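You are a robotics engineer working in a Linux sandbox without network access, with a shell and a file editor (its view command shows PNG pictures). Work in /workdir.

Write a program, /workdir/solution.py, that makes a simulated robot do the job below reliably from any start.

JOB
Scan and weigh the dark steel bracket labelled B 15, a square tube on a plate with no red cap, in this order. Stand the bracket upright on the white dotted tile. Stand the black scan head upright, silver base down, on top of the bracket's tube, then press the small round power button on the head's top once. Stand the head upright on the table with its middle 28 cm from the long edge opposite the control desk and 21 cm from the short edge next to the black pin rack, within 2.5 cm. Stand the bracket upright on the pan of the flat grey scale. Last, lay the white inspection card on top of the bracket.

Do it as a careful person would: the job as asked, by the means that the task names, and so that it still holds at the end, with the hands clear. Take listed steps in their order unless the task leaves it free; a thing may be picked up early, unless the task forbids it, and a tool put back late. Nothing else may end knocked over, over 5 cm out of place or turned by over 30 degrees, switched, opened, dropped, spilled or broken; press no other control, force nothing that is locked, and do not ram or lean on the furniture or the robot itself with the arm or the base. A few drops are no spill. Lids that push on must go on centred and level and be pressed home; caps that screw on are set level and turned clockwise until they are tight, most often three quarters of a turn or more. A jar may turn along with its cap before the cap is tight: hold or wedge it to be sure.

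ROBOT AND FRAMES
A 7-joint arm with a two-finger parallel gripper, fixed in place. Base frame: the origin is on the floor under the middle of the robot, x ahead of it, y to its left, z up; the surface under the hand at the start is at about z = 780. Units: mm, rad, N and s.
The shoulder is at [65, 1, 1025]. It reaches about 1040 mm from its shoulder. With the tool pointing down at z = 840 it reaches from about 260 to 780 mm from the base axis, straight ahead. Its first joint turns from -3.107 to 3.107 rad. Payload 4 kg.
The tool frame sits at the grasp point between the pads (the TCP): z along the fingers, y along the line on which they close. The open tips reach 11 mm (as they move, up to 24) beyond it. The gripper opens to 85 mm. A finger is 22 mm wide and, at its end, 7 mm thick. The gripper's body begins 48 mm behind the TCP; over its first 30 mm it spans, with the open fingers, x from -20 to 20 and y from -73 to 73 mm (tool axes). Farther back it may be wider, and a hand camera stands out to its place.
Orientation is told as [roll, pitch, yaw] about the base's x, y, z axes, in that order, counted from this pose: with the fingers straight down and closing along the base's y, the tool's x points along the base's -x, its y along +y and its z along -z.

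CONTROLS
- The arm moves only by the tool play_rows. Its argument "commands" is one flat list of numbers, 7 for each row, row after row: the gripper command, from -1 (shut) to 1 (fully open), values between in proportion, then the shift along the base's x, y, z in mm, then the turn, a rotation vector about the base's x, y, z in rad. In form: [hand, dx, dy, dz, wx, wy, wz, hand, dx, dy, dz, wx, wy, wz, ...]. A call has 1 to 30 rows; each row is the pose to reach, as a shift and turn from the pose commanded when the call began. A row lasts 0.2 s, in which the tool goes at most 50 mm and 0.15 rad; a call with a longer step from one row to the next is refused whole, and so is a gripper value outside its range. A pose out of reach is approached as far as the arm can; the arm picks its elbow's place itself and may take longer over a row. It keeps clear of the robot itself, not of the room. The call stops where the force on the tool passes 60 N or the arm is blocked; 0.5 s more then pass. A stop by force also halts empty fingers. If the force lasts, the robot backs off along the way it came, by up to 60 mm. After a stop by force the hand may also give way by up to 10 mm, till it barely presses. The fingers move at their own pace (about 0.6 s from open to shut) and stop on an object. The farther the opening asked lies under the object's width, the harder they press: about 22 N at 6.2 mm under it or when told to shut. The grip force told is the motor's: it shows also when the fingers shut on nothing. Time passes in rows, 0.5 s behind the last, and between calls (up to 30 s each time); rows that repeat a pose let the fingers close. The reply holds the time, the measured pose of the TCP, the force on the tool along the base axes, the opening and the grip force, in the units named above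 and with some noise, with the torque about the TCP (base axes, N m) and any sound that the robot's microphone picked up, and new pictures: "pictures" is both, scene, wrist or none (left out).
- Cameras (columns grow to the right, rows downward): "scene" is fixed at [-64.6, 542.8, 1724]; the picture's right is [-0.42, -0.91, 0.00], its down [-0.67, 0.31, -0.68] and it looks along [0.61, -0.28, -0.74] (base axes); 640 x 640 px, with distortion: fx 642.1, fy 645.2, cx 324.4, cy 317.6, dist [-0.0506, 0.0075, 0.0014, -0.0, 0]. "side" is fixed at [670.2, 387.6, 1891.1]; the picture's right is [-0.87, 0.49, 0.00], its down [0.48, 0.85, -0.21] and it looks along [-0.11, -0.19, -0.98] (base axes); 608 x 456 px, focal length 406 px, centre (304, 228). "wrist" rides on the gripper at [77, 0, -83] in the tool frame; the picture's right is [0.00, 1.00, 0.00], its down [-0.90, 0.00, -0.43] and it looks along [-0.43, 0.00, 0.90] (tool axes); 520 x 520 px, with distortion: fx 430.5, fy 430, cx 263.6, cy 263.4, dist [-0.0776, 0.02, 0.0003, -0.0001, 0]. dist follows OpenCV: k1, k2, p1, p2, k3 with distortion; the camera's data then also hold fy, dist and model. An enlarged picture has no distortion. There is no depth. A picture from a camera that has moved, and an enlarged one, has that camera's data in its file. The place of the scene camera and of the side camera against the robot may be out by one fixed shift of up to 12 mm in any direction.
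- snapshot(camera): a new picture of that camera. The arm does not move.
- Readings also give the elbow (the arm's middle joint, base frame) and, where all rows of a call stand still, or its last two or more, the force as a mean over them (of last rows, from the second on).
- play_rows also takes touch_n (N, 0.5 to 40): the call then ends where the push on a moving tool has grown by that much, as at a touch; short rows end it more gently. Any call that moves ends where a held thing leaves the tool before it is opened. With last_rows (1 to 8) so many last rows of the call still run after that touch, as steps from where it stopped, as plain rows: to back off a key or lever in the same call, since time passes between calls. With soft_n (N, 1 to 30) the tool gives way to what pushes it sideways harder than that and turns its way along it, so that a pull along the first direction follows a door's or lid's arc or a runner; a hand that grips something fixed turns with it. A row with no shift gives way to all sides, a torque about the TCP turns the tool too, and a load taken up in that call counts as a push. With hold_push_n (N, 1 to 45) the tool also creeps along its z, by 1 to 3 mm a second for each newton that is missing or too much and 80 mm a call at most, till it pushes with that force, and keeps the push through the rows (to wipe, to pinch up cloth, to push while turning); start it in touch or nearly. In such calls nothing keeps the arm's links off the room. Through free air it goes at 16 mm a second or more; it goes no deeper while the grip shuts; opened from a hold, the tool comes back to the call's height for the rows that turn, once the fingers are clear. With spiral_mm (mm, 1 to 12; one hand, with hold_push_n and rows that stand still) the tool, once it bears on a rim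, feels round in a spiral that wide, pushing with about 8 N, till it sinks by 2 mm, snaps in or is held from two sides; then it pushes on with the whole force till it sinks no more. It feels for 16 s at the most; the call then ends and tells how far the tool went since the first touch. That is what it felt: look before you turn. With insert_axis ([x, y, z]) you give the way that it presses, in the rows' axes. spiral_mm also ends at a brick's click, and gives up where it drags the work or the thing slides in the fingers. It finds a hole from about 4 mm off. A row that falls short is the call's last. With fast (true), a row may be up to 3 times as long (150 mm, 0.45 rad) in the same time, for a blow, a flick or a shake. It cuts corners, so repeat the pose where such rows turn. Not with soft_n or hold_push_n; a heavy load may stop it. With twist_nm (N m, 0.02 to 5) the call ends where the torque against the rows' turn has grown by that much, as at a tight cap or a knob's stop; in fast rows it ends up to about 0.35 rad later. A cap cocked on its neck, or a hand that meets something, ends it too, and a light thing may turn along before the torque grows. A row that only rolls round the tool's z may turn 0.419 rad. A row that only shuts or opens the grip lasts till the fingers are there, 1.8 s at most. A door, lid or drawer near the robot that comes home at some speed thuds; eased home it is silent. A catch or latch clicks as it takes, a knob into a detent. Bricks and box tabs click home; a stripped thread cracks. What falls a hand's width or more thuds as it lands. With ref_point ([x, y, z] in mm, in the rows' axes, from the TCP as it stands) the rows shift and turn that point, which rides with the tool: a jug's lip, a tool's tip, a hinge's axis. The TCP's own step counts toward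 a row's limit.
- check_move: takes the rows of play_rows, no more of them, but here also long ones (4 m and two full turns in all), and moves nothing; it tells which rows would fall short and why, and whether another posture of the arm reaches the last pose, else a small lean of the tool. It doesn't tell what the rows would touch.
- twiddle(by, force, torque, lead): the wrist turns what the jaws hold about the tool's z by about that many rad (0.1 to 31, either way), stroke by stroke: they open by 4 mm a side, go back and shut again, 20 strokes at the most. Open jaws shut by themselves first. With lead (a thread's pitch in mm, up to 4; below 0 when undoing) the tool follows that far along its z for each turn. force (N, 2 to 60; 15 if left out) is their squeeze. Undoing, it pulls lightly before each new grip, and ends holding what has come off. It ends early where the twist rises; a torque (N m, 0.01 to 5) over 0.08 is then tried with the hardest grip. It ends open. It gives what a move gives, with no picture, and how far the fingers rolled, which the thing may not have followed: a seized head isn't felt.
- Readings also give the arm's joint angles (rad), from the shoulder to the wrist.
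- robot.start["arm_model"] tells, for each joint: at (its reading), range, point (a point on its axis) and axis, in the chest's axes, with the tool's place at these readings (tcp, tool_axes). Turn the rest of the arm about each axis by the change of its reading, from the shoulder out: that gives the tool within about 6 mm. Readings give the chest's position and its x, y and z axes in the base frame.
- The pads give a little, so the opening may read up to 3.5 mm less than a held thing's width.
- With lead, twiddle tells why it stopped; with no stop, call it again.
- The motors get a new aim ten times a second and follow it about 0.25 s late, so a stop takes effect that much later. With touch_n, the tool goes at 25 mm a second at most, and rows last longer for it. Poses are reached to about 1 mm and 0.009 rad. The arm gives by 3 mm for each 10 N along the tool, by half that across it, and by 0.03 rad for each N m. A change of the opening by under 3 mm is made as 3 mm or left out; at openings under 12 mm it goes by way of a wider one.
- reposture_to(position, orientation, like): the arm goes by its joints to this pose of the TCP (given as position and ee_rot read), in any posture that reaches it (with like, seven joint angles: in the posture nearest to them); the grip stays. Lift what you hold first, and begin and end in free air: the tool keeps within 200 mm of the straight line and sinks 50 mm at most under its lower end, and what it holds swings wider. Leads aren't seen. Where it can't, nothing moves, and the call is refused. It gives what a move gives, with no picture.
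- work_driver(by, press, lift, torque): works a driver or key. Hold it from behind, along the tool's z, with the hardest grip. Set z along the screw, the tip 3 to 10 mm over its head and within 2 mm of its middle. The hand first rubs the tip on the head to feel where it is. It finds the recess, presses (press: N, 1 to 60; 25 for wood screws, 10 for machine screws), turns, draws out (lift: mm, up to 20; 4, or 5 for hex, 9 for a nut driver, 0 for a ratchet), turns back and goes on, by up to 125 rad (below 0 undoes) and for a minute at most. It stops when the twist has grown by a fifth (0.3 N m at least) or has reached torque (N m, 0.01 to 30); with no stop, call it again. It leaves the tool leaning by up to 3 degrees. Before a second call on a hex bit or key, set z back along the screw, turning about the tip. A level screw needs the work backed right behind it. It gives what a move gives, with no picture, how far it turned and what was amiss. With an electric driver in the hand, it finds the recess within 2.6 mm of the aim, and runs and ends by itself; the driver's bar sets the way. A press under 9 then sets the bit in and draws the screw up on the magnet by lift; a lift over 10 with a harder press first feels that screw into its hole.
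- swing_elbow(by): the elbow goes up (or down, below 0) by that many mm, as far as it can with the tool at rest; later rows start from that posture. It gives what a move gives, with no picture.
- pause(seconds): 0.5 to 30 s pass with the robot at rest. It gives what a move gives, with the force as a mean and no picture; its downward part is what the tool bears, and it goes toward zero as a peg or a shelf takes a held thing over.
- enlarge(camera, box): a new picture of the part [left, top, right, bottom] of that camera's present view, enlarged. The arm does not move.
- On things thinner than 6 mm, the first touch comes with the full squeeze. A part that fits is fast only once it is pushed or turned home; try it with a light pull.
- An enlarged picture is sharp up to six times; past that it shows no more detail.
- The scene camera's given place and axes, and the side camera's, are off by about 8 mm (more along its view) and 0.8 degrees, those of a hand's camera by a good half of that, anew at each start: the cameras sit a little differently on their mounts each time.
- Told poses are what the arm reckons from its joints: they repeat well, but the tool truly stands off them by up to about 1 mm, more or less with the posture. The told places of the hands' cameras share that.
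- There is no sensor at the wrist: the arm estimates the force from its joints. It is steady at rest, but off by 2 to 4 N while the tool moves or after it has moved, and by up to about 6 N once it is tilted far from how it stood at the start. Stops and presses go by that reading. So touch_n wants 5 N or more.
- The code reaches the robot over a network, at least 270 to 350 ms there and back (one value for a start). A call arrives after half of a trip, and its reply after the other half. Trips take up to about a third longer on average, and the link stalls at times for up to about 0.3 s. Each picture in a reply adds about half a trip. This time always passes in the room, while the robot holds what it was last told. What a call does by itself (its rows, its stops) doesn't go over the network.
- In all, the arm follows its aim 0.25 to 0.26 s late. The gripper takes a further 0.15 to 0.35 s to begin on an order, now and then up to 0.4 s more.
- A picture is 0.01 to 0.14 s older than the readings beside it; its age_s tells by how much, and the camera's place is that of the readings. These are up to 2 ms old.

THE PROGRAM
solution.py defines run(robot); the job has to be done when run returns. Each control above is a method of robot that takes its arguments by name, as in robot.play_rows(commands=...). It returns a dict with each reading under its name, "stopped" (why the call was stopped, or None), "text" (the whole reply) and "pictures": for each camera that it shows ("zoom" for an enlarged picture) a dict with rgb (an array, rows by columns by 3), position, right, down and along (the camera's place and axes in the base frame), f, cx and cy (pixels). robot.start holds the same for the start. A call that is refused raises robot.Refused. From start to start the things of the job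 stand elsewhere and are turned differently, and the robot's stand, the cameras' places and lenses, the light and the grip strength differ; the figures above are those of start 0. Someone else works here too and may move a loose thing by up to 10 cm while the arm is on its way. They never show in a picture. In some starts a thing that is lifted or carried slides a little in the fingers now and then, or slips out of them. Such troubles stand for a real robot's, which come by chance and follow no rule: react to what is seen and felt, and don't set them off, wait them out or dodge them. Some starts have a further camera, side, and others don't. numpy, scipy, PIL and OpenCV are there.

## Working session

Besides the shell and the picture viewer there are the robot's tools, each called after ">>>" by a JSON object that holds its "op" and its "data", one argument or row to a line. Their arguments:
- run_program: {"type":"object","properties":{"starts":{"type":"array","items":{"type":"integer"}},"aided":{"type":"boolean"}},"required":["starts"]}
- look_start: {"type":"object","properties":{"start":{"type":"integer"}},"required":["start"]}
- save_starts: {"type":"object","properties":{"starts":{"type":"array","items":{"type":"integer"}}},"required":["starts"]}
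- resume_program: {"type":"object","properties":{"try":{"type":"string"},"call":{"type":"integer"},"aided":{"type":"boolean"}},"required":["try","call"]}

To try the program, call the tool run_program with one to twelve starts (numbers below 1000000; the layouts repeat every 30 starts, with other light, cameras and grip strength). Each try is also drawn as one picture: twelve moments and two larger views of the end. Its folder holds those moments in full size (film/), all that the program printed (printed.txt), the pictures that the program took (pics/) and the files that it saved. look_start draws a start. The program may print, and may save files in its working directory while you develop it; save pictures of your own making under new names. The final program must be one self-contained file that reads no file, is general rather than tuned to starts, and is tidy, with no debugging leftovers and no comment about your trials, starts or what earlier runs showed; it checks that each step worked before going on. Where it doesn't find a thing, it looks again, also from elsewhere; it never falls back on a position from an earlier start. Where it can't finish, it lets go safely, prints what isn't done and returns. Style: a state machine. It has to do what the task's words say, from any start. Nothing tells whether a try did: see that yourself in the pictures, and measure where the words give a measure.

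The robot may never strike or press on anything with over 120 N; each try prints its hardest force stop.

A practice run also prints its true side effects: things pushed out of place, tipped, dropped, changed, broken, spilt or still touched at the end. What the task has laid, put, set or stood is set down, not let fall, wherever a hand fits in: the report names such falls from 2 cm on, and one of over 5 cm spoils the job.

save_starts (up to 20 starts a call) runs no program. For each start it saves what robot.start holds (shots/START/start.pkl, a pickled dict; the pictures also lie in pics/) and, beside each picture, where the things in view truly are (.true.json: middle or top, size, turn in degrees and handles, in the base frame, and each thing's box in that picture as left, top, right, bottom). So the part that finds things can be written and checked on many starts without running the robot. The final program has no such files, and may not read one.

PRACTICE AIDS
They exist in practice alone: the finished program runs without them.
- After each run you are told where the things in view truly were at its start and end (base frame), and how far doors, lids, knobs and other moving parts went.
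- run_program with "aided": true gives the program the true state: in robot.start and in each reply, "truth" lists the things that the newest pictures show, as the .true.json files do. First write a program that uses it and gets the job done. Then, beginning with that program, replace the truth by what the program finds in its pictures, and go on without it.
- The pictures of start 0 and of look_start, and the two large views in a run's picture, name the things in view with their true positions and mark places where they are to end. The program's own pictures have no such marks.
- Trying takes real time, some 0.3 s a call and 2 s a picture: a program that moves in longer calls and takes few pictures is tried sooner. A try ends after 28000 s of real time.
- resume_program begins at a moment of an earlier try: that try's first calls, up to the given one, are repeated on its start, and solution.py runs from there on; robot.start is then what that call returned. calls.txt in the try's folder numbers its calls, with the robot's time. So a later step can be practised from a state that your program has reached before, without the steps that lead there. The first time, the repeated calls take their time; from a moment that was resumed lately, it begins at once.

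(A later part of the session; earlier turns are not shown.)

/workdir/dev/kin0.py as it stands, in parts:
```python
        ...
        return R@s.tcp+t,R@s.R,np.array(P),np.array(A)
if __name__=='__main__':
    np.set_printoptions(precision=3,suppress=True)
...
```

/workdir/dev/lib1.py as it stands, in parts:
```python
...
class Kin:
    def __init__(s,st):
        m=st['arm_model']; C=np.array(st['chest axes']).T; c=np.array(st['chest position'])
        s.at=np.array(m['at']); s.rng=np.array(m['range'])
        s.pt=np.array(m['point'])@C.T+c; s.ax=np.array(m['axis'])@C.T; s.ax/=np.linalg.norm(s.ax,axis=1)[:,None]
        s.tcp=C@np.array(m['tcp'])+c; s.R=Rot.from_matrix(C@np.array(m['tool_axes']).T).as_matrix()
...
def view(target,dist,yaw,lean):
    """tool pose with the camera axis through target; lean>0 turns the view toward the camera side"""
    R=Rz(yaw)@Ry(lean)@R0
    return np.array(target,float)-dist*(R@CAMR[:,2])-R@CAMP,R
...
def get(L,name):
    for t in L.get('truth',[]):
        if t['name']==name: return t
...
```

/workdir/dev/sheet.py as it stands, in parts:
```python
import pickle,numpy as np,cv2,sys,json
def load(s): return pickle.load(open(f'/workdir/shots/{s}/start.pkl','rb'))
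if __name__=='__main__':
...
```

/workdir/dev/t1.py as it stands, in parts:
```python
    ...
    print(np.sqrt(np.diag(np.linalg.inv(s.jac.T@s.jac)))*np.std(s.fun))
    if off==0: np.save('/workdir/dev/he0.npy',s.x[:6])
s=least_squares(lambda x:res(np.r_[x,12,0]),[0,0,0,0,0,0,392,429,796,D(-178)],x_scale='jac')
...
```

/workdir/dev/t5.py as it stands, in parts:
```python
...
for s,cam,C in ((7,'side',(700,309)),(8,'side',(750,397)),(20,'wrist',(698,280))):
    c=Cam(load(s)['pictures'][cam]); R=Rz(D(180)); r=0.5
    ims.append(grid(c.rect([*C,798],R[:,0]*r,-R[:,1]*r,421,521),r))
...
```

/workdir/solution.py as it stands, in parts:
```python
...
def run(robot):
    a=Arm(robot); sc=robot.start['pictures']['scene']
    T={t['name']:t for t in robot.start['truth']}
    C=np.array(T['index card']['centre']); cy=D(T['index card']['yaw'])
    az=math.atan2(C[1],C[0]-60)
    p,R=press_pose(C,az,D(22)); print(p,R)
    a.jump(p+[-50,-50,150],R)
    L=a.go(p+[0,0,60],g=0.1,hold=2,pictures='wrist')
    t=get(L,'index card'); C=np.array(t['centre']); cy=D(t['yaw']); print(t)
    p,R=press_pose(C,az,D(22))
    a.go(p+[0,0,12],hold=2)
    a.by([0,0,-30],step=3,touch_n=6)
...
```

View /workdir/v/a.png

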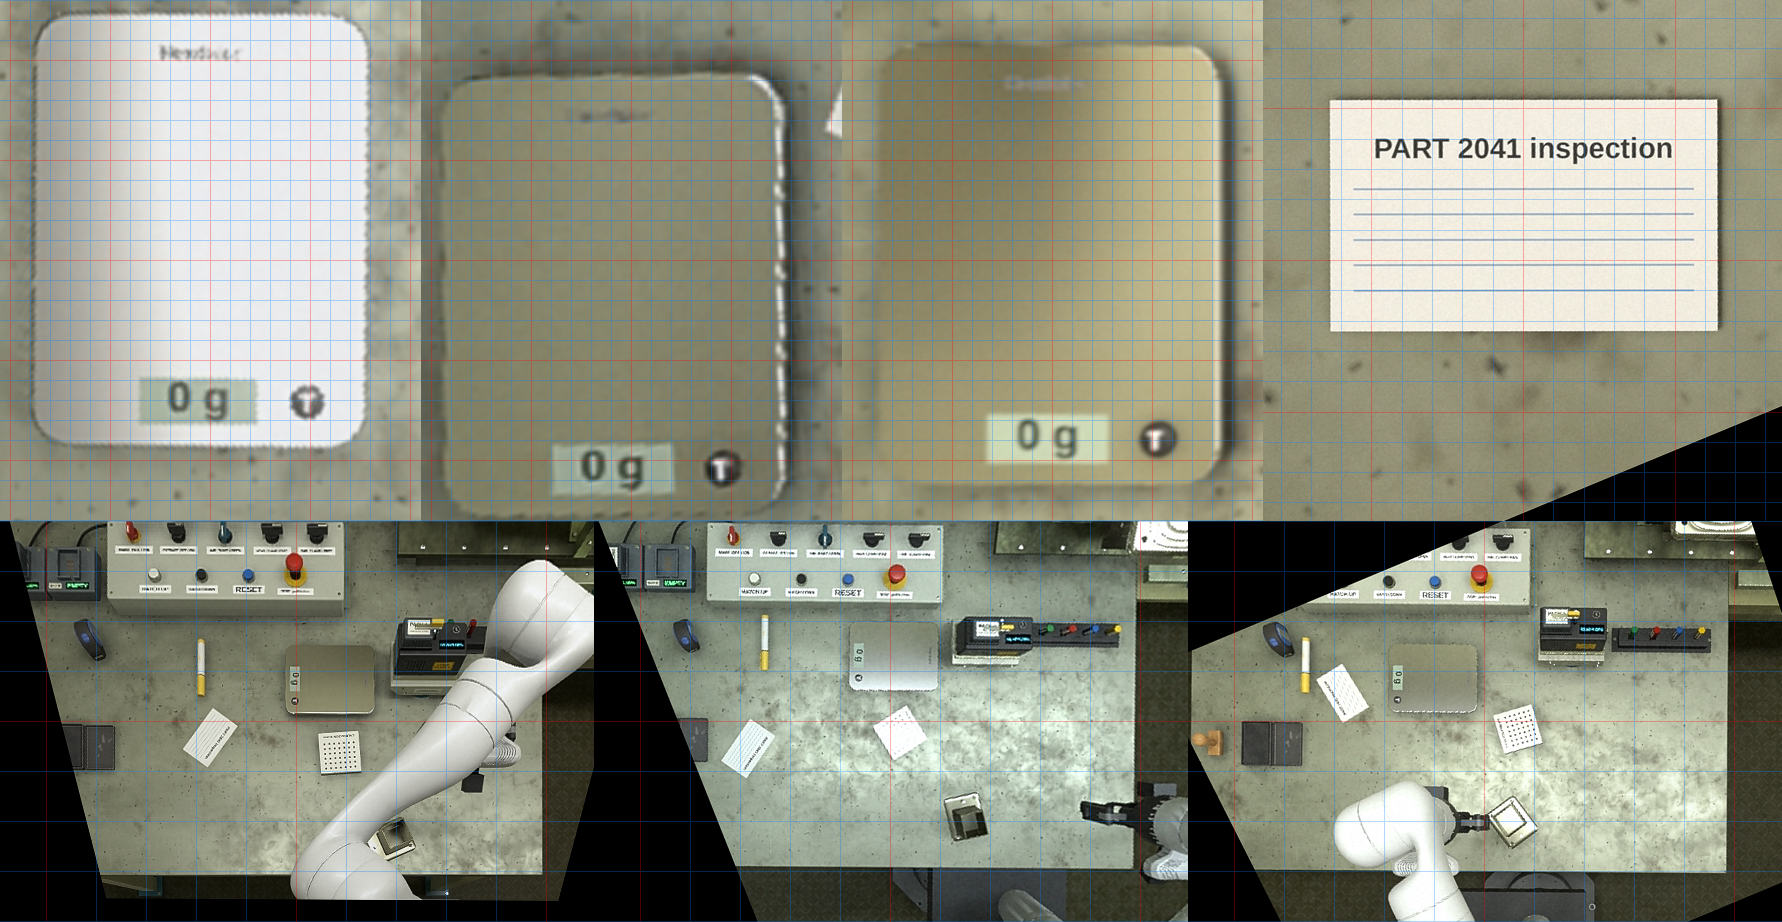

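>>> {"op": "save_starts", "data": {
  "starts": [30,31,32,33,34,35,36,37,38,39,40,41,42,43,44,45,46,47,48,49]
}}

```text
shots/30: start.pkl, pics/000_scene.true.json, pics/000_wrist.true.json, pics/000_side.true.json
shots/31: start.pkl, pics/000_scene.true.json, pics/000_wrist.true.json, pics/000_side.true.json
shots/32: start.pkl, pics/000_scene.true.json, pics/000_wrist.true.json, pics/000_side.true.json
shots/33: start.pkl, pics/000_scene.true.json, pics/000_wrist.true.json, pics/000_side.true.json
shots/34: start.pkl, pics/000_scene.true.json, pics/000_wrist.true.json, pics/000_side.true.json
shots/35: start.pkl, pics/000_scene.true.json, pics/000_wrist.true.json, pics/000_side.true.json
shots/36: start.pkl, pics/000_scene.true.json, pics/000_wrist.true.json, pics/000_side.true.json
shots/37: start.pkl, pics/000_scene.true.json, pics/000_wrist.true.json, pics/000_side.true.json
shots/38: start.pkl, pics/000_scene.true.json, pics/000_wrist.true.json, pics/000_side.true.json
shots/39: start.pkl, pics/000_scene.true.json, pics/000_wrist.true.json, pics/000_side.true.json
shots/40: start.pkl, pics/000_scene.true.json, pics/000_wrist.true.json, pics/000_side.true.json
shots/41: start.pkl, pics/000_scene.true.json, pics/000_wrist.true.json, pics/000_side.true.json
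shots/42: start.pkl, pics/000_scene.true.json, pics/000_wrist.true.json, pics/000_side.true.json
shots/43: start.pkl, pics/000_scene.true.json, pics/000_wrist.true.json, pics/000_side.true.json
shots/44: start.pkl, pics/000_scene.true.json, pics/000_wrist.true.json, pics/000_side.true.json
shots/45: start.pkl, pics/000_scene.true.json, pics/000_wrist.true.json, pics/000_side.true.json
shots/46: start.pkl, pics/000_scene.true.json, pics/000_wrist.true.json, pics/000_side.true.json
shots/47: start.pkl, pics/000_scene.true.json, pics/000_wrist.true.json, pics/000_side.true.json
shots/48: start.pkl, pics/000_scene.true.json, pics/000_wrist.true.json, pics/000_side.true.json
shots/49: start.pkl, pics/000_scene.true.json, pics/000_wrist.true.json, pics/000_side.true.json
```

>>> {"op": "save_starts", "data": {
  "starts": [50,51,52,53,54,55,56,57,58,59,60,61,62,63,64,65,66,67,68,69]
}}

```text
shots/50: start.pkl, pics/000_scene.true.json, pics/000_wrist.true.json, pics/000_side.true.json
shots/51: start.pkl, pics/000_scene.true.json, pics/000_wrist.true.json, pics/000_side.true.json
shots/52: start.pkl, pics/000_scene.true.json, pics/000_wrist.true.json, pics/000_side.true.json
shots/53: start.pkl, pics/000_scene.true.json, pics/000_wrist.true.json, pics/000_side.true.json
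shots/54: start.pkl, pics/000_scene.true.json, pics/000_wrist.true.json, pics/000_side.true.json
shots/55: start.pkl, pics/000_scene.true.json, pics/000_wrist.true.json, pics/000_side.true.json
shots/56: start.pkl, pics/000_scene.true.json, pics/000_wrist.true.json, pics/000_side.true.json
shots/57: start.pkl, pics/000_scene.true.json, pics/000_wrist.true.json, pics/000_side.true.json
shots/58: start.pkl, pics/000_scene.true.json, pics/000_wrist.true.json, pics/000_side.true.json
shots/59: start.pkl, pics/000_scene.true.json, pics/000_wrist.true.json, pics/000_side.true.json
shots/60: start.pkl, pics/000_scene.true.json, pics/000_wrist.true.json, pics/000_side.true.json
shots/61: start.pkl, pics/000_scene.true.json, pics/000_wrist.true.json, pics/000_side.true.json
shots/62: start.pkl, pics/000_scene.true.json, pics/000_wrist.true.json, pics/000_side.true.json
shots/63: start.pkl, pics/000_scene.true.json, pics/000_wrist.true.json, pics/000_side.true.json
shots/64: start.pkl, pics/000_scene.true.json, pics/000_wrist.true.json, pics/000_side.true.json
shots/65: start.pkl, pics/000_scene.true.json, pics/000_wrist.true.json, pics/000_side.true.json
shots/66: start.pkl, pics/000_scene.true.json, pics/000_wrist.true.json, pics/000_side.true.json
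shots/67: start.pkl, pics/000_scene.true.json, pics/000_wrist.true.json, pics/000_side.true.json
shots/68: start.pkl, pics/000_scene.true.json, pics/000_wrist.true.json, pics/000_side.true.json
shots/69: start.pkl, pics/000_scene.true.json, pics/000_wrist.true.json, pics/000_side.true.json
```

```bash
mkdir -p /workdir/src; cd /workdir/src; cat > 00_head.py <<'E'
"""Scan and weigh bracket B 15.

The job runs as a state machine (class Job).  Things are found by matching edge models of
their shapes to the camera pictures; moves are chosen among many candidates by simulating the
arm.  Units are mm, rad and N in the robot's base frame.  Poses are 4 x 4 matrices.
"""
import itertools
import math

import cv2
import numpy as np
from scipy.optimize import least_squares
from scipy.spatial.transform import Rotation

X, Y, Z = np.eye(3)
DEG = math.pi / 180


class Trouble(Exception):
    """A step did not work as planned; the state machine decides what comes next."""


# ------------------------------------------------------------------------------ geometry

def shift(*xyz):
    pose = np.eye(4)
    pose[:3, 3] = np.hstack(xyz)
    return pose


def turn(axis, angle=1.0):
    pose = np.eye(4)
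    pose[:3, :3] = cv2.Rodrigues(np.asarray(axis, float) * angle)[0]
    return pose


def stand(x, y, z, yaw):
    """The pose of an upright thing with the middle of its foot at x, y, z."""
    return shift(x, y, z) @ turn(Z, yaw)


def place_of(pose):
    return pose[..., :3, 3]


def yaw_of(pose):
    return math.atan2(pose[1, 0], pose[0, 0])


def wrap(angle, period=2 * math.pi):
    return (angle + period / 2) % period - period / 2


def apply(pose, points):
    return np.asarray(points, float) @ pose[:3, :3].T + pose[:3, 3]


def apart(a, b):
    """The level distance between the places of two poses."""
    return math.hypot(a[0, 3] - b[0, 3], a[1, 3] - b[1, 3])


def unit(v):
    return v / (np.linalg.norm(v, axis=-1, keepdims=True) + 1e-12)


def turn_between(a, b):
    """The rotation vector, in base axes, that turns pose a into pose b."""
    return Rotation.from_matrix(b[:3, :3] @ a[:3, :3].T).as_rotvec()


def blend(a, b, parts):
    """Poses on the straight way from a to b, at the given parts of the way."""
    parts = np.asarray(parts, float)[:, None]
    poses = np.tile(np.eye(4), (len(parts), 1, 1))
    poses[:, :3, :3] = Rotation.from_rotvec(parts * turn_between(a, b)).as_matrix() @ a[:3, :3]
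    poses[:, :3, 3] = place_of(a) + parts * (place_of(b) - place_of(a))
    return poses


E
cat > 10_vision.py <<'E'
# -------------------------------------------------------------------------------- pictures

class View:
    """An undistorted picture and its camera.  `mount` corrects the camera's told pose."""

    def __init__(self, picture, mount=np.eye(4)):
        self.f, self.centre = picture["f"], np.array([picture["cx"], picture["cy"]])
        self.rgb = np.ascontiguousarray(picture["rgb"])
        if "dist" in picture:
            lens = np.array([[self.f, 0, self.centre[0]], [0, self.f, self.centre[1]], [0, 0, 1]])
            told = lens.copy()
            told[1, 1] = picture.get("fy", self.f)
            self.rgb = cv2.undistort(self.rgb, told, np.array(picture["dist"], float), None, lens)
        axes = np.array([picture["right"], picture["down"], picture["along"]], float).T
        self.told = shift(picture["position"])
        self.told[:3, :3] = Rotation.from_matrix(axes).as_matrix()
        self.pose = self.told @ mount
        self.grey = cv2.cvtColor(self.rgb, cv2.COLOR_RGB2GRAY).astype(np.float32)
        self.clear = np.zeros(self.grey.shape, np.uint8)
        self.clear[3:-3, 3:-3] = 1
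        self._slopes = {}

    def project(self, points):
        local = (points - place_of(self.pose)) @ self.pose[:3, :3]
        return self.f * local[..., :2] / np.maximum(local[..., 2:], 1.0) + self.centre

    def mm_per_pixel(self, point):
        return np.linalg.norm(point - place_of(self.pose)) / self.f

    def cover(self, points):
        """Marks the part of the picture that these points enclose as hidden."""
        hull = cv2.convexHull(np.clip(self.project(points), -4000, 4000).astype(np.int32))
        cv2.fillConvexPoly(self.clear, hull, 0)

    def shows(self, points):
        return sample(self.clear, self.project(points), cv2.INTER_NEAREST) > 0

    def slopes(self, blur):
        """The gradient of the log brightness, scaled to read an edge's contrast."""
        blur = 1.25 ** round(math.log(max(blur, 0.8), 1.25))
        if blur not in self._slopes:
            smooth = cv2.GaussianBlur(np.log(self.grey + 15), (0, 0), blur)
            gain = math.sqrt(2 * math.pi * (blur ** 2 + 1)) / 8
            self._slopes[blur] = np.dstack([cv2.Sobel(smooth, -1, 1, 0), cv2.Sobel(smooth, -1, 0, 1)]) * gain
        return self._slopes[blur]


def sample(image, pixels, how=cv2.INTER_LINEAR):
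    grid = np.asarray(pixels, np.float32)
    if grid.ndim == 2:
        return cv2.remap(image, grid[None], None, how)[0]
    return cv2.remap(image, grid, None, how)


class Shape:
    """A thing's edges as short samples in its own frame, and the solids that may hide them."""

    def __init__(self, name, size, least):
        self.name, self.size, self.least = name, np.array(size, float), least
        self.solids, self._rows = [], []

    def line(self, a, b, faces, outward, tone=0, weight=1.0, fine=False):
        """An edge between two faces.  tone: +1 if it is lighter within, -1 if darker, else 0."""
        a, b = np.array(a, float), np.array(b, float)
        count = max(1, round(np.linalg.norm(b - a) / 7))
        for part in (np.arange(count) + 0.5) / count:
            self._rows.append(np.hstack([a + part * (b - a), unit(b - a), *faces, outward, tone, weight, fine]))

    def patch(self, middle, half_a, half_b, corner=0.0, **style):
        """A rectangle on the face that looks along half_a x half_b."""
        face = unit(np.cross(half_a, half_b))
        for out, along in ((half_a, half_b), (-half_a, half_b), (half_b, half_a), (-half_b, half_a)):
            along = along - corner * unit(along)
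            self.line(middle + out - along, middle + out + along, (face, face), unit(out), **style)

    def disc(self, middle, radius, count, **style):
        for angle in np.arange(count) * 2 * math.pi / count:
            out, along = turn(Z, angle)[:3, :2].T
            self.line(middle + radius * out - along, middle + radius * out + along, (Z, Z), out, **style)

    def block(self, low, high, corner=0.0, **style):
        low, high = np.array(low, float), np.array(high, float)
        self.solids.append((low + 1, high - 1))
        middle, half = (low + high) / 2, np.diag(high - low) / 2
        for axis, side_a, side_b in itertools.product(range(3), (-1, 1), (-1, 1)):
            a, b = side_a * half[axis - 1], side_b * half[axis - 2]
            along = half[axis] - (corner * unit(half[axis]) if axis < 2 else 0)
            if axis < 2 or corner < 6:
                self.line(middle + a + b - along, middle + a + b + along, (unit(a), unit(b)),
                          unit(a) + unit(b), **style)

    def finish(self):
        rows = np.array(self._rows)
        self.points, self.along, self.face_a, self.face_b, self.outward = np.split(rows[:, :15], 5, axis=1)
        self.tone, self.weight, self.fine = rows[:, 15], rows[:, 16], rows[:, 17] > 0
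        return self

    def edges(self, pose, view, fine=True):
        """The samples that face the view: own points, outward picture normals, tones, weights."""
        sight = apply(np.linalg.inv(pose), place_of(view.pose)) - self.points
        front_a = np.sum(unit(sight) * self.face_a, 1) > 0.05
        front_b = np.sum(unit(sight) * self.face_b, 1) > 0.05
        crease = front_a & front_b & np.any(self.face_a != self.face_b, 1)
        seen = (front_a | front_b) & (fine | ~self.fine)
        sight = np.where(np.abs(sight) < 1e-6, 1e-6, sight)
        for low, high in self.solids:
            near, far = (low - self.points) / sight, (high - self.points) / sight
            seen &= np.maximum(np.minimum(near, far).max(1), 0) > np.maximum(near, far).min(1)
        points = self.points[seen]
        pixels, ahead, outside = view.project(
            apply(pose, [points, points + self.along[seen], points + self.outward[seen]]))
        normals = unit(ahead - pixels)[:, ::-1] * [1, -1]
        normals *= np.where(np.sum(normals * (outside - pixels), 1) < 0, -1, 1)[:, None]
        return points, normals, (self.tone * ~crease)[seen], (self.weight * np.where(crease, 0.25, 1))[seen]


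def agreement(view, pixels, normals, tones, weights, blur):
    """How well the picture has the expected edges at these pixels, from 0 to 1."""
    slopes = sample(view.slopes(blur), pixels)
    across = slopes[..., 0] * normals[:, 0] + slopes[..., 1] * normals[:, 1]
    match = across ** 2 / (slopes[..., 0] ** 2 + slopes[..., 1] ** 2 + 0.07 ** 2)
    match = match ** 2 * (across * tones <= 0)
    match[sample(view.clear, pixels, cv2.INTER_NEAREST) == 0] = 0.2
    return match @ weights / weights.sum()


def score(shape, pose, view):
    points, normals, tones, weights = shape.edges(pose, view)
    pixels = view.project(apply(pose, points))
    blur = 0.7 / view.mm_per_pixel(place_of(pose))
    return float(agreement(view, pixels, normals, tones, weights, blur))


def snap(shape, pose, view, reach):
    """Pairs the shape's samples with the picture's edges up to `reach` mm from them."""
    points, normals, tones, weights = shape.edges(pose, view, fine=reach < 4)
    pixels = view.project(apply(pose, points))
    span = max(reach / view.mm_per_pixel(place_of(pose)), 1.5)
    steps = np.linspace(-span, span, 25)
    slopes = sample(view.slopes(span / 5), pixels[:, None] + steps[:, None] * normals[:, None])
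    across = np.sum(slopes * normals[:, None], 2)
    strength = np.where(tones[:, None] == 0, np.abs(across), -tones[:, None] * across)
    peaks = np.zeros(strength.shape, bool)
    peaks[:, 1:-1] = (strength[:, 1:-1] >= strength[:, :-2]) & (strength[:, 1:-1] > strength[:, 2:])
    merit = peaks * np.clip(strength, 0, 0.5) * (1 - 0.6 * (steps / span) ** 2)
    best = merit.argmax(1)
    weights = weights * np.minimum(merit.max(1) / 0.2, 1) * view.shows(apply(pose, points))
    good = weights > 0.1
    targets = pixels + steps[best][:, None] * normals
    return points[good], targets[good], normals[good], weights[good]


def misfit(pairs, pose, view):
    points, targets, normals, _ = pairs
    return np.sum((view.project(apply(pose, points)) - targets) * normals, 1)


def nudged(pose, dx, dy, dyaw):
    return shift(dx, dy, 0) @ pose @ turn(Z, dyaw)


def refine(shape, pose, view):
    """Slides and turns an upright pose until the shape's edges lie on the picture's."""
    for reach in (9, 6, 3.5, 2.5, 2):
        pairs = snap(shape, pose, view, reach)
        if len(pairs[0]) < 10:
            break
        for _ in range(3):
            errors = misfit(pairs, pose, view)
            rates = np.array([misfit(pairs, nudged(pose, *step), view) - errors
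                              for step in np.diag([1, 1, 0.02])]).T
            usual = max(reach / 3 / view.mm_per_pixel(place_of(pose)), 0.5)
            weighted = rates.T * pairs[3] / (1 + (errors / usual) ** 2)
            step = np.linalg.solve(weighted @ rates + 0.05 * np.eye(3), -weighted @ errors)
            pose = nudged(pose, *step * [1, 1, 0.02])
    return pose


def search(shape, view, height, low, high, step=7.0, rest=np.eye(4)):
    """The best pose, with its score, of a shape that stands at `height` within a level box."""
    block = np.stack(np.meshgrid(*[np.arange(-12, 12) * step] * 2), -1).reshape(-1, 2)
    yaws = np.linspace(0, 2 * math.pi, math.ceil(2.4 * max(shape.size[:2]) / step), endpoint=False)
    counts = np.ceil((np.array(high) - low) / (24 * step))
    middles = [(a + b) / 2 + (np.arange(n) - (n - 1) / 2) * 24 * step for a, b, n in zip(low, high, counts)]
    guesses = []
    for x, y in itertools.product(*middles):
        offsets = block[np.all((block + [x, y] >= low) & (block + [x, y] <= high), 1)]
        offsets = np.c_[offsets, np.zeros(len(offsets))]
        offsets = offsets[view.shows(offsets + [x, y, height + shape.size[2] / 2])] if len(offsets) else offsets
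        if not len(offsets):
            continue
        blur = 0.5 * step / view.mm_per_pixel(np.array([x, y, height]))
        moved = (offsets @ view.pose[:3, :3]).astype(np.float32)[:, None]
        for yaw in yaws:
            pose = stand(x, y, height, yaw)
            points, normals, tones, weights = (a[::2].astype(np.float32) for a in shape.edges(pose, view, False))
            local = moved + apply(np.linalg.inv(view.pose) @ pose, points).astype(np.float32)
            pixels = local[..., :2] * (np.float32(view.f) / local[..., 2:]) + view.centre.astype(np.float32)
            scores = agreement(view, pixels, normals, tones, weights, blur)
            guesses.append((scores.max(), shift(offsets[scores.argmax()]) @ pose))
    tried = []
    for _, pose in sorted(guesses, key=lambda guess: -guess[0]):
        if all(apart(pose, other) > 15 or abs(wrap(yaw_of(pose) - yaw_of(other))) > 0.3 for other in tried):
            tried.append(pose)
        if len(tried) == 14:
            break
    found = [refine(shape, pose, view) for pose in tried]
    return max(((pose, score(shape, pose, view)) for pose in found), key=lambda hit: hit[1], default=(None, 0.0))


E
cat > 20_things.py <<'E'
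# ------------------------------------------------------------------------ the job's things

TUBE = np.array([-8.75, 0, 70])         # middle of the tube's rim, in the bracket's frame
BUTTON = np.array([48.5, 19, 144])      # top of the power button, in the head's frame
LAMPS = np.array([[3.5, 26, 143], [3.5, 17, 143]])
PAN = np.array([0, 18, 18])             # middle of the pan, in the scale's frame
HEAD_SPOT = np.array([280.0, 210.0])    # from the table's long and short edge


def bracket_shape():
    shape = Shape("bracket", (108, 88, 70), 0.45)
    shape.block((-38.5, -27.5, 8), (21, 27.5, 70), tone=-1, weight=0.7)
    shape.patch(TUBE, 28.5 * X, 26.3 * Y, fine=True, weight=0.5)
    shape.patch(3 * Z, 54 * X, 44 * Y, corner=8)
    shape.patch(np.array([-8.75, -27.5, 43]), 22 * X, 10 * Z, tone=1, weight=0.5, fine=True)
    return shape.finish()


def head_shape():
    shape = Shape("scan head", (163, 108, 197), 0.45)
    shape.block((-73, -35.5, 68), (73, 35.5, 141), corner=5, tone=-1)
    shape.block((-69, -22.5, 142), (-7, 22.5, 175), corner=5, tone=-1, weight=0.3)
    shape.block((-17, -4.5, 182), (8, 4.5, 196), weight=0.7, fine=True)
    shape.solids.append((np.array([-50, -4.5, 178]), np.array([8, 4.5, 181])))
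    shape.patch(55 * Z, 80 * X, 52 * Y, weight=0.5)
    shape.patch(np.array([-39.5, 0, 176]), 23 * X, 15.5 * Y, tone=1, weight=1.5)
    shape.patch(np.array([40, -13, 142]), 28 * X, 11 * Y, tone=-1, fine=True)
    shape.patch(np.array([29.5, -35.6, 106.5]), 22.5 * X, 14.5 * Z, tone=1, weight=1.5)
    return shape.finish()


def tile_shape():
    shape = Shape("tile", (100, 100, 16), 0.5)
    shape.patch(16 * Z, 50 * X, 50 * Y, tone=1)
    for column, row in itertools.product(range(-3, 4), range(6)):
        shape.disc(np.array([12 * column, 12 * row - 21, 16]), 2.3, 4, tone=-1, weight=0.5, fine=True)
    return shape.finish()


def scale_shape():
    shape = Shape("scale", (170, 220, 18), 0.4)
    shape.patch(17 * Z, 85 * X, 110 * Y, corner=20)
    shape.patch(np.array([0, -86, 18]), 30 * X, 12 * Y, weight=1.5)
    shape.disc(np.array([55, -86, 19]), 9, 8, tone=-1, weight=2.5)
    return shape.finish()


def card_shape():
    shape = Shape("card", (127, 76, 1.5), 0.5)
    shape.patch(1.5 * Z, 63.5 * X, 38 * Y, tone=1)
    return shape.finish()


BRACKET, HEAD, TILE, SCALE, CARD = bracket_shape(), head_shape(), tile_shape(), scale_shape(), card_shape()


E
cat > /workdir/dev/mk.py <<'E'
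import glob
def source(upto='99'):
    return ''.join(open(f).read() for f in sorted(glob.glob('/workdir/src/*.py')) if f.split('/')[-1][:2]<=upto)
E
cat > /workdir/dev/vt.py <<'E'
import sys,pickle,json,time; sys.path.insert(0,'/workdir/dev')
from mk import source
exec(source('20'))
np.set_printoptions(precision=2,suppress=True,linewidth=200)
cv2.setNumThreads(1)
NAMES={'welded bracket':BRACKET,'black scan head':HEAD,'calibration tile':TILE,'parts scale pan':SCALE,'index card':CARD}
def truth(s):
    t={}
    for c in ['scene','wrist','side']:
        for x in json.load(open(f'/workdir/shots/{s}/pics/000_{c}.true.json'))['things']:
            if x['name'] in NAMES:
                c=x.get('centre',x.get('top')); sh=NAMES[x['name']]
                t[sh]=stand(c[0],c[1]+(18 if sh is SCALE else 0),780,x['yaw']*DEG)
    return t
def load(s): return pickle.load(open(f'/workdir/shots/{s}/start.pkl','rb'))
def pic(f):
    d=json.load(open(f[:-4]+'.json')); d['rgb']=cv2.imread(f)[:,:,::-1].copy(); return d
def draw(im,shape,pose,view,col=(0,0,255),k=1):
    p,n,t,w=shape.edges(pose,view)
    for (u,v) in view.project(apply(pose,p)): cv2.circle(im,(int((u+.5)*k),int((v+.5)*k)),1,col,-1)
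def one(a):
    s,cam=a
    v=View(load(s)['pictures'][cam]); out=f'{s:3d}'; t0=time.time()
    for sh,T in sorted(truth(s).items(),key=lambda x:x[0].name):
        if cam=='wrist':
            if not v.shows(apply(T,[[0,0,sh.size[2]/2]]))[0]: continue
            p,sc=search(sh,v,780,place_of(T)[:2]-130,place_of(T)[:2]+130)
        else: p,sc=search(sh,v,780,[180,-500],[950,850],step=9)
        e=apart(p,T); dy=wrap(yaw_of(p)-yaw_of(T),math.pi if sh is CARD else 2*math.pi)/DEG
        out+=f" | {sh.name[:5]} {sc:.2f} {e:3.0f} {dy:4.0f}{'*' if e>45 or abs(dy)>8 else ' '}"
    return out+f' {time.time()-t0:.0f}s'
if __name__=='__main__':
    from multiprocessing import Pool
    with Pool(2) as P:
        for o in P.imap(one,[(s,sys.argv[1]) for s in range(int(sys.argv[2]),int(sys.argv[3]))]): print(o,flush=True)
E
cd /workdir; export OMP_NUM_THREADS=1 OPENBLAS_NUM_THREADS=1; python3 dev/vt.py scene 0 30
```

```text
  0 | brack 0.82  16   -1  | card 0.96  14    0  | scale 0.74  16   -1  | scan  0.75  15   -0  | tile 0.93  15   -0  5s
  1 | brack 0.85  36    1  | card 0.95  35    1  | scale 0.69  35    0  | scan  0.68  41    1  | tile 0.80  38    0  5s
  2 | brack 0.85  19    1  | card 0.76  24    1  | scale 0.44 207 -171* | scan  0.83  17    0  | tile 0.83  18    1  5s
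  3 | brack 0.74  13   -1  | card 0.95   5    1  | scale 0.76   8    1  | scan  0.65  13    2  | tile 0.88   6    1  5s
  4 | brack 0.69  22    4  | card 0.95  12   -1  | scale 0.71  18   -1  | scan  0.66  20    0  | tile 0.87  19   -1  5s
  5 | brack 0.74  11   -1  | card 0.91  11   -0  | scale 0.70   9   -1  | scan  0.72   9   -3  | tile 0.94  15   -0  5s
  6 | brack 0.77  33    3  | card 0.95  26    0  | scale 0.84  29   -0  | scan  0.82  33   -0  | tile 0.90  27   -0  5s
  7 | brack 0.87  10   -1  | card 0.95   5   -1  | scale 0.78   6   -1  | scan  0.73  11   -1  | tile 0.88   0   -0  5s
  8 | brack 0.78  19    1  | card 0.91  11    1  | scale 0.75  11    0  | scan  0.78  20   -0  | tile 0.94   8    0  5s
  9 | brack 0.82  17   -0  | card 0.94  28   -1  | scale 0.60  24   -1  | scan  0.81  22   -1  | tile 0.82  24   -0  6s
 10 | brack 0.75  11    1  | card 0.96  13    1  | scale 0.74  13    0  | scan  0.70  17    1  | tile 0.89  13    0  5s
 11 | brack 0.82  39    0  | card 0.96  26   -1  | scale 0.59 668   92* | scan  0.61  43    3  | tile 0.84  32   -0  6s
 12 | brack 0.73  24    2  | card 0.94  23    1  | scale 0.74  31    1  | scan  0.72  34    1  | tile 0.78  23    0  6s
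 13 | brack 0.68  32   -5  | card 0.96  30   -0  | scale 0.64  32   -0  | scan  0.77  33   -1  | tile 0.94  30   -1  5s
 14 | brack 0.74  17    0  | card 0.95  21   -1  | scale 0.65  19   -1  | scan  0.83  20   -0  | tile 0.88  20    0  6s
 15 | brack 0.83  15    2  | card 0.89  23   -1  | scale 0.63  20   -1  | scan  0.72  25   -2  | tile 0.90  16   -1  6s
 16 | brack 0.65   0 -179* | card 0.94  17   -0  | scale 0.72  18   -0  | scan  0.68  22   -1  | tile 0.90  17   -0  6s
 17 | brack 0.75  35    1  | card 0.88  21    0  | scale 0.68  22    1  | scan  0.64  33   -2  | tile 0.85  27    1  5s
 18 | brack 0.83  12    2  | card 0.96   8   -0  | scale 0.78  11   -0  | scan  0.74  14   -1  | tile 0.88  11   -0  6s
 19 | brack 0.87  25   -0  | card 0.96  12   -0  | scale 0.79  16   -1  | scan  0.75  20   -1  | tile 0.89  18   -0  5s
 20 | brack 0.84  14   -1  | card 0.94   5   -1  | scale 0.70  10   -1  | scan  0.76  19   -1  | tile 0.95   9   -1  6s
 21 | brack 0.84  17    0  | card 0.94  14    0  | scale 0.85  14    0  | scan  0.77  14   -0  | tile 0.90  15    0  5s
 22 | brack 0.66  17    0  | card 0.95  14    0  | scale 0.61 572   90* | scan  0.81  19   -1  | tile 0.90  15    1  6s
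 23 | brack 0.75  17    1  | card 0.93  19   -1  | scale 0.60  23    0  | scan  0.82  21   -1  | tile 0.80  19   -1  5s
 24 | brack 0.68   5   -1  | card 0.96   5   -1  | scale 0.72   6   -1  | scan  0.81   4   -1  | tile 0.92   3   -1  5s
 25 | brack 0.83  37   -0  | card 0.92  31   -1  | scale 0.77  38   -1  | scan  0.82  42   -1  | tile 0.88  28   -0  6s
 26 | brack 0.78  31   -1  | card 0.86  20    1  | scale 0.70  17    0  | scan  0.78  26    1  | tile 0.88  17    0  5s
 27 | brack 0.68  13   -1  | card 0.95   9   -1  | scale 0.75   3   -2  | scan  0.72  15   -2  | tile 0.74   8   -1  6s
 28 | brack 0.80  21    0  | card 0.96  19    1  | scale 0.75  20    0  | scan  0.76  20    0  | tile 0.94  17    0  5s
 29 | brack 0.84  19  180* | card 0.94  14   -1  | scale 0.85  13   -1  | scan  0.69  12   -1  | tile 0.92  10   -1  5s
```

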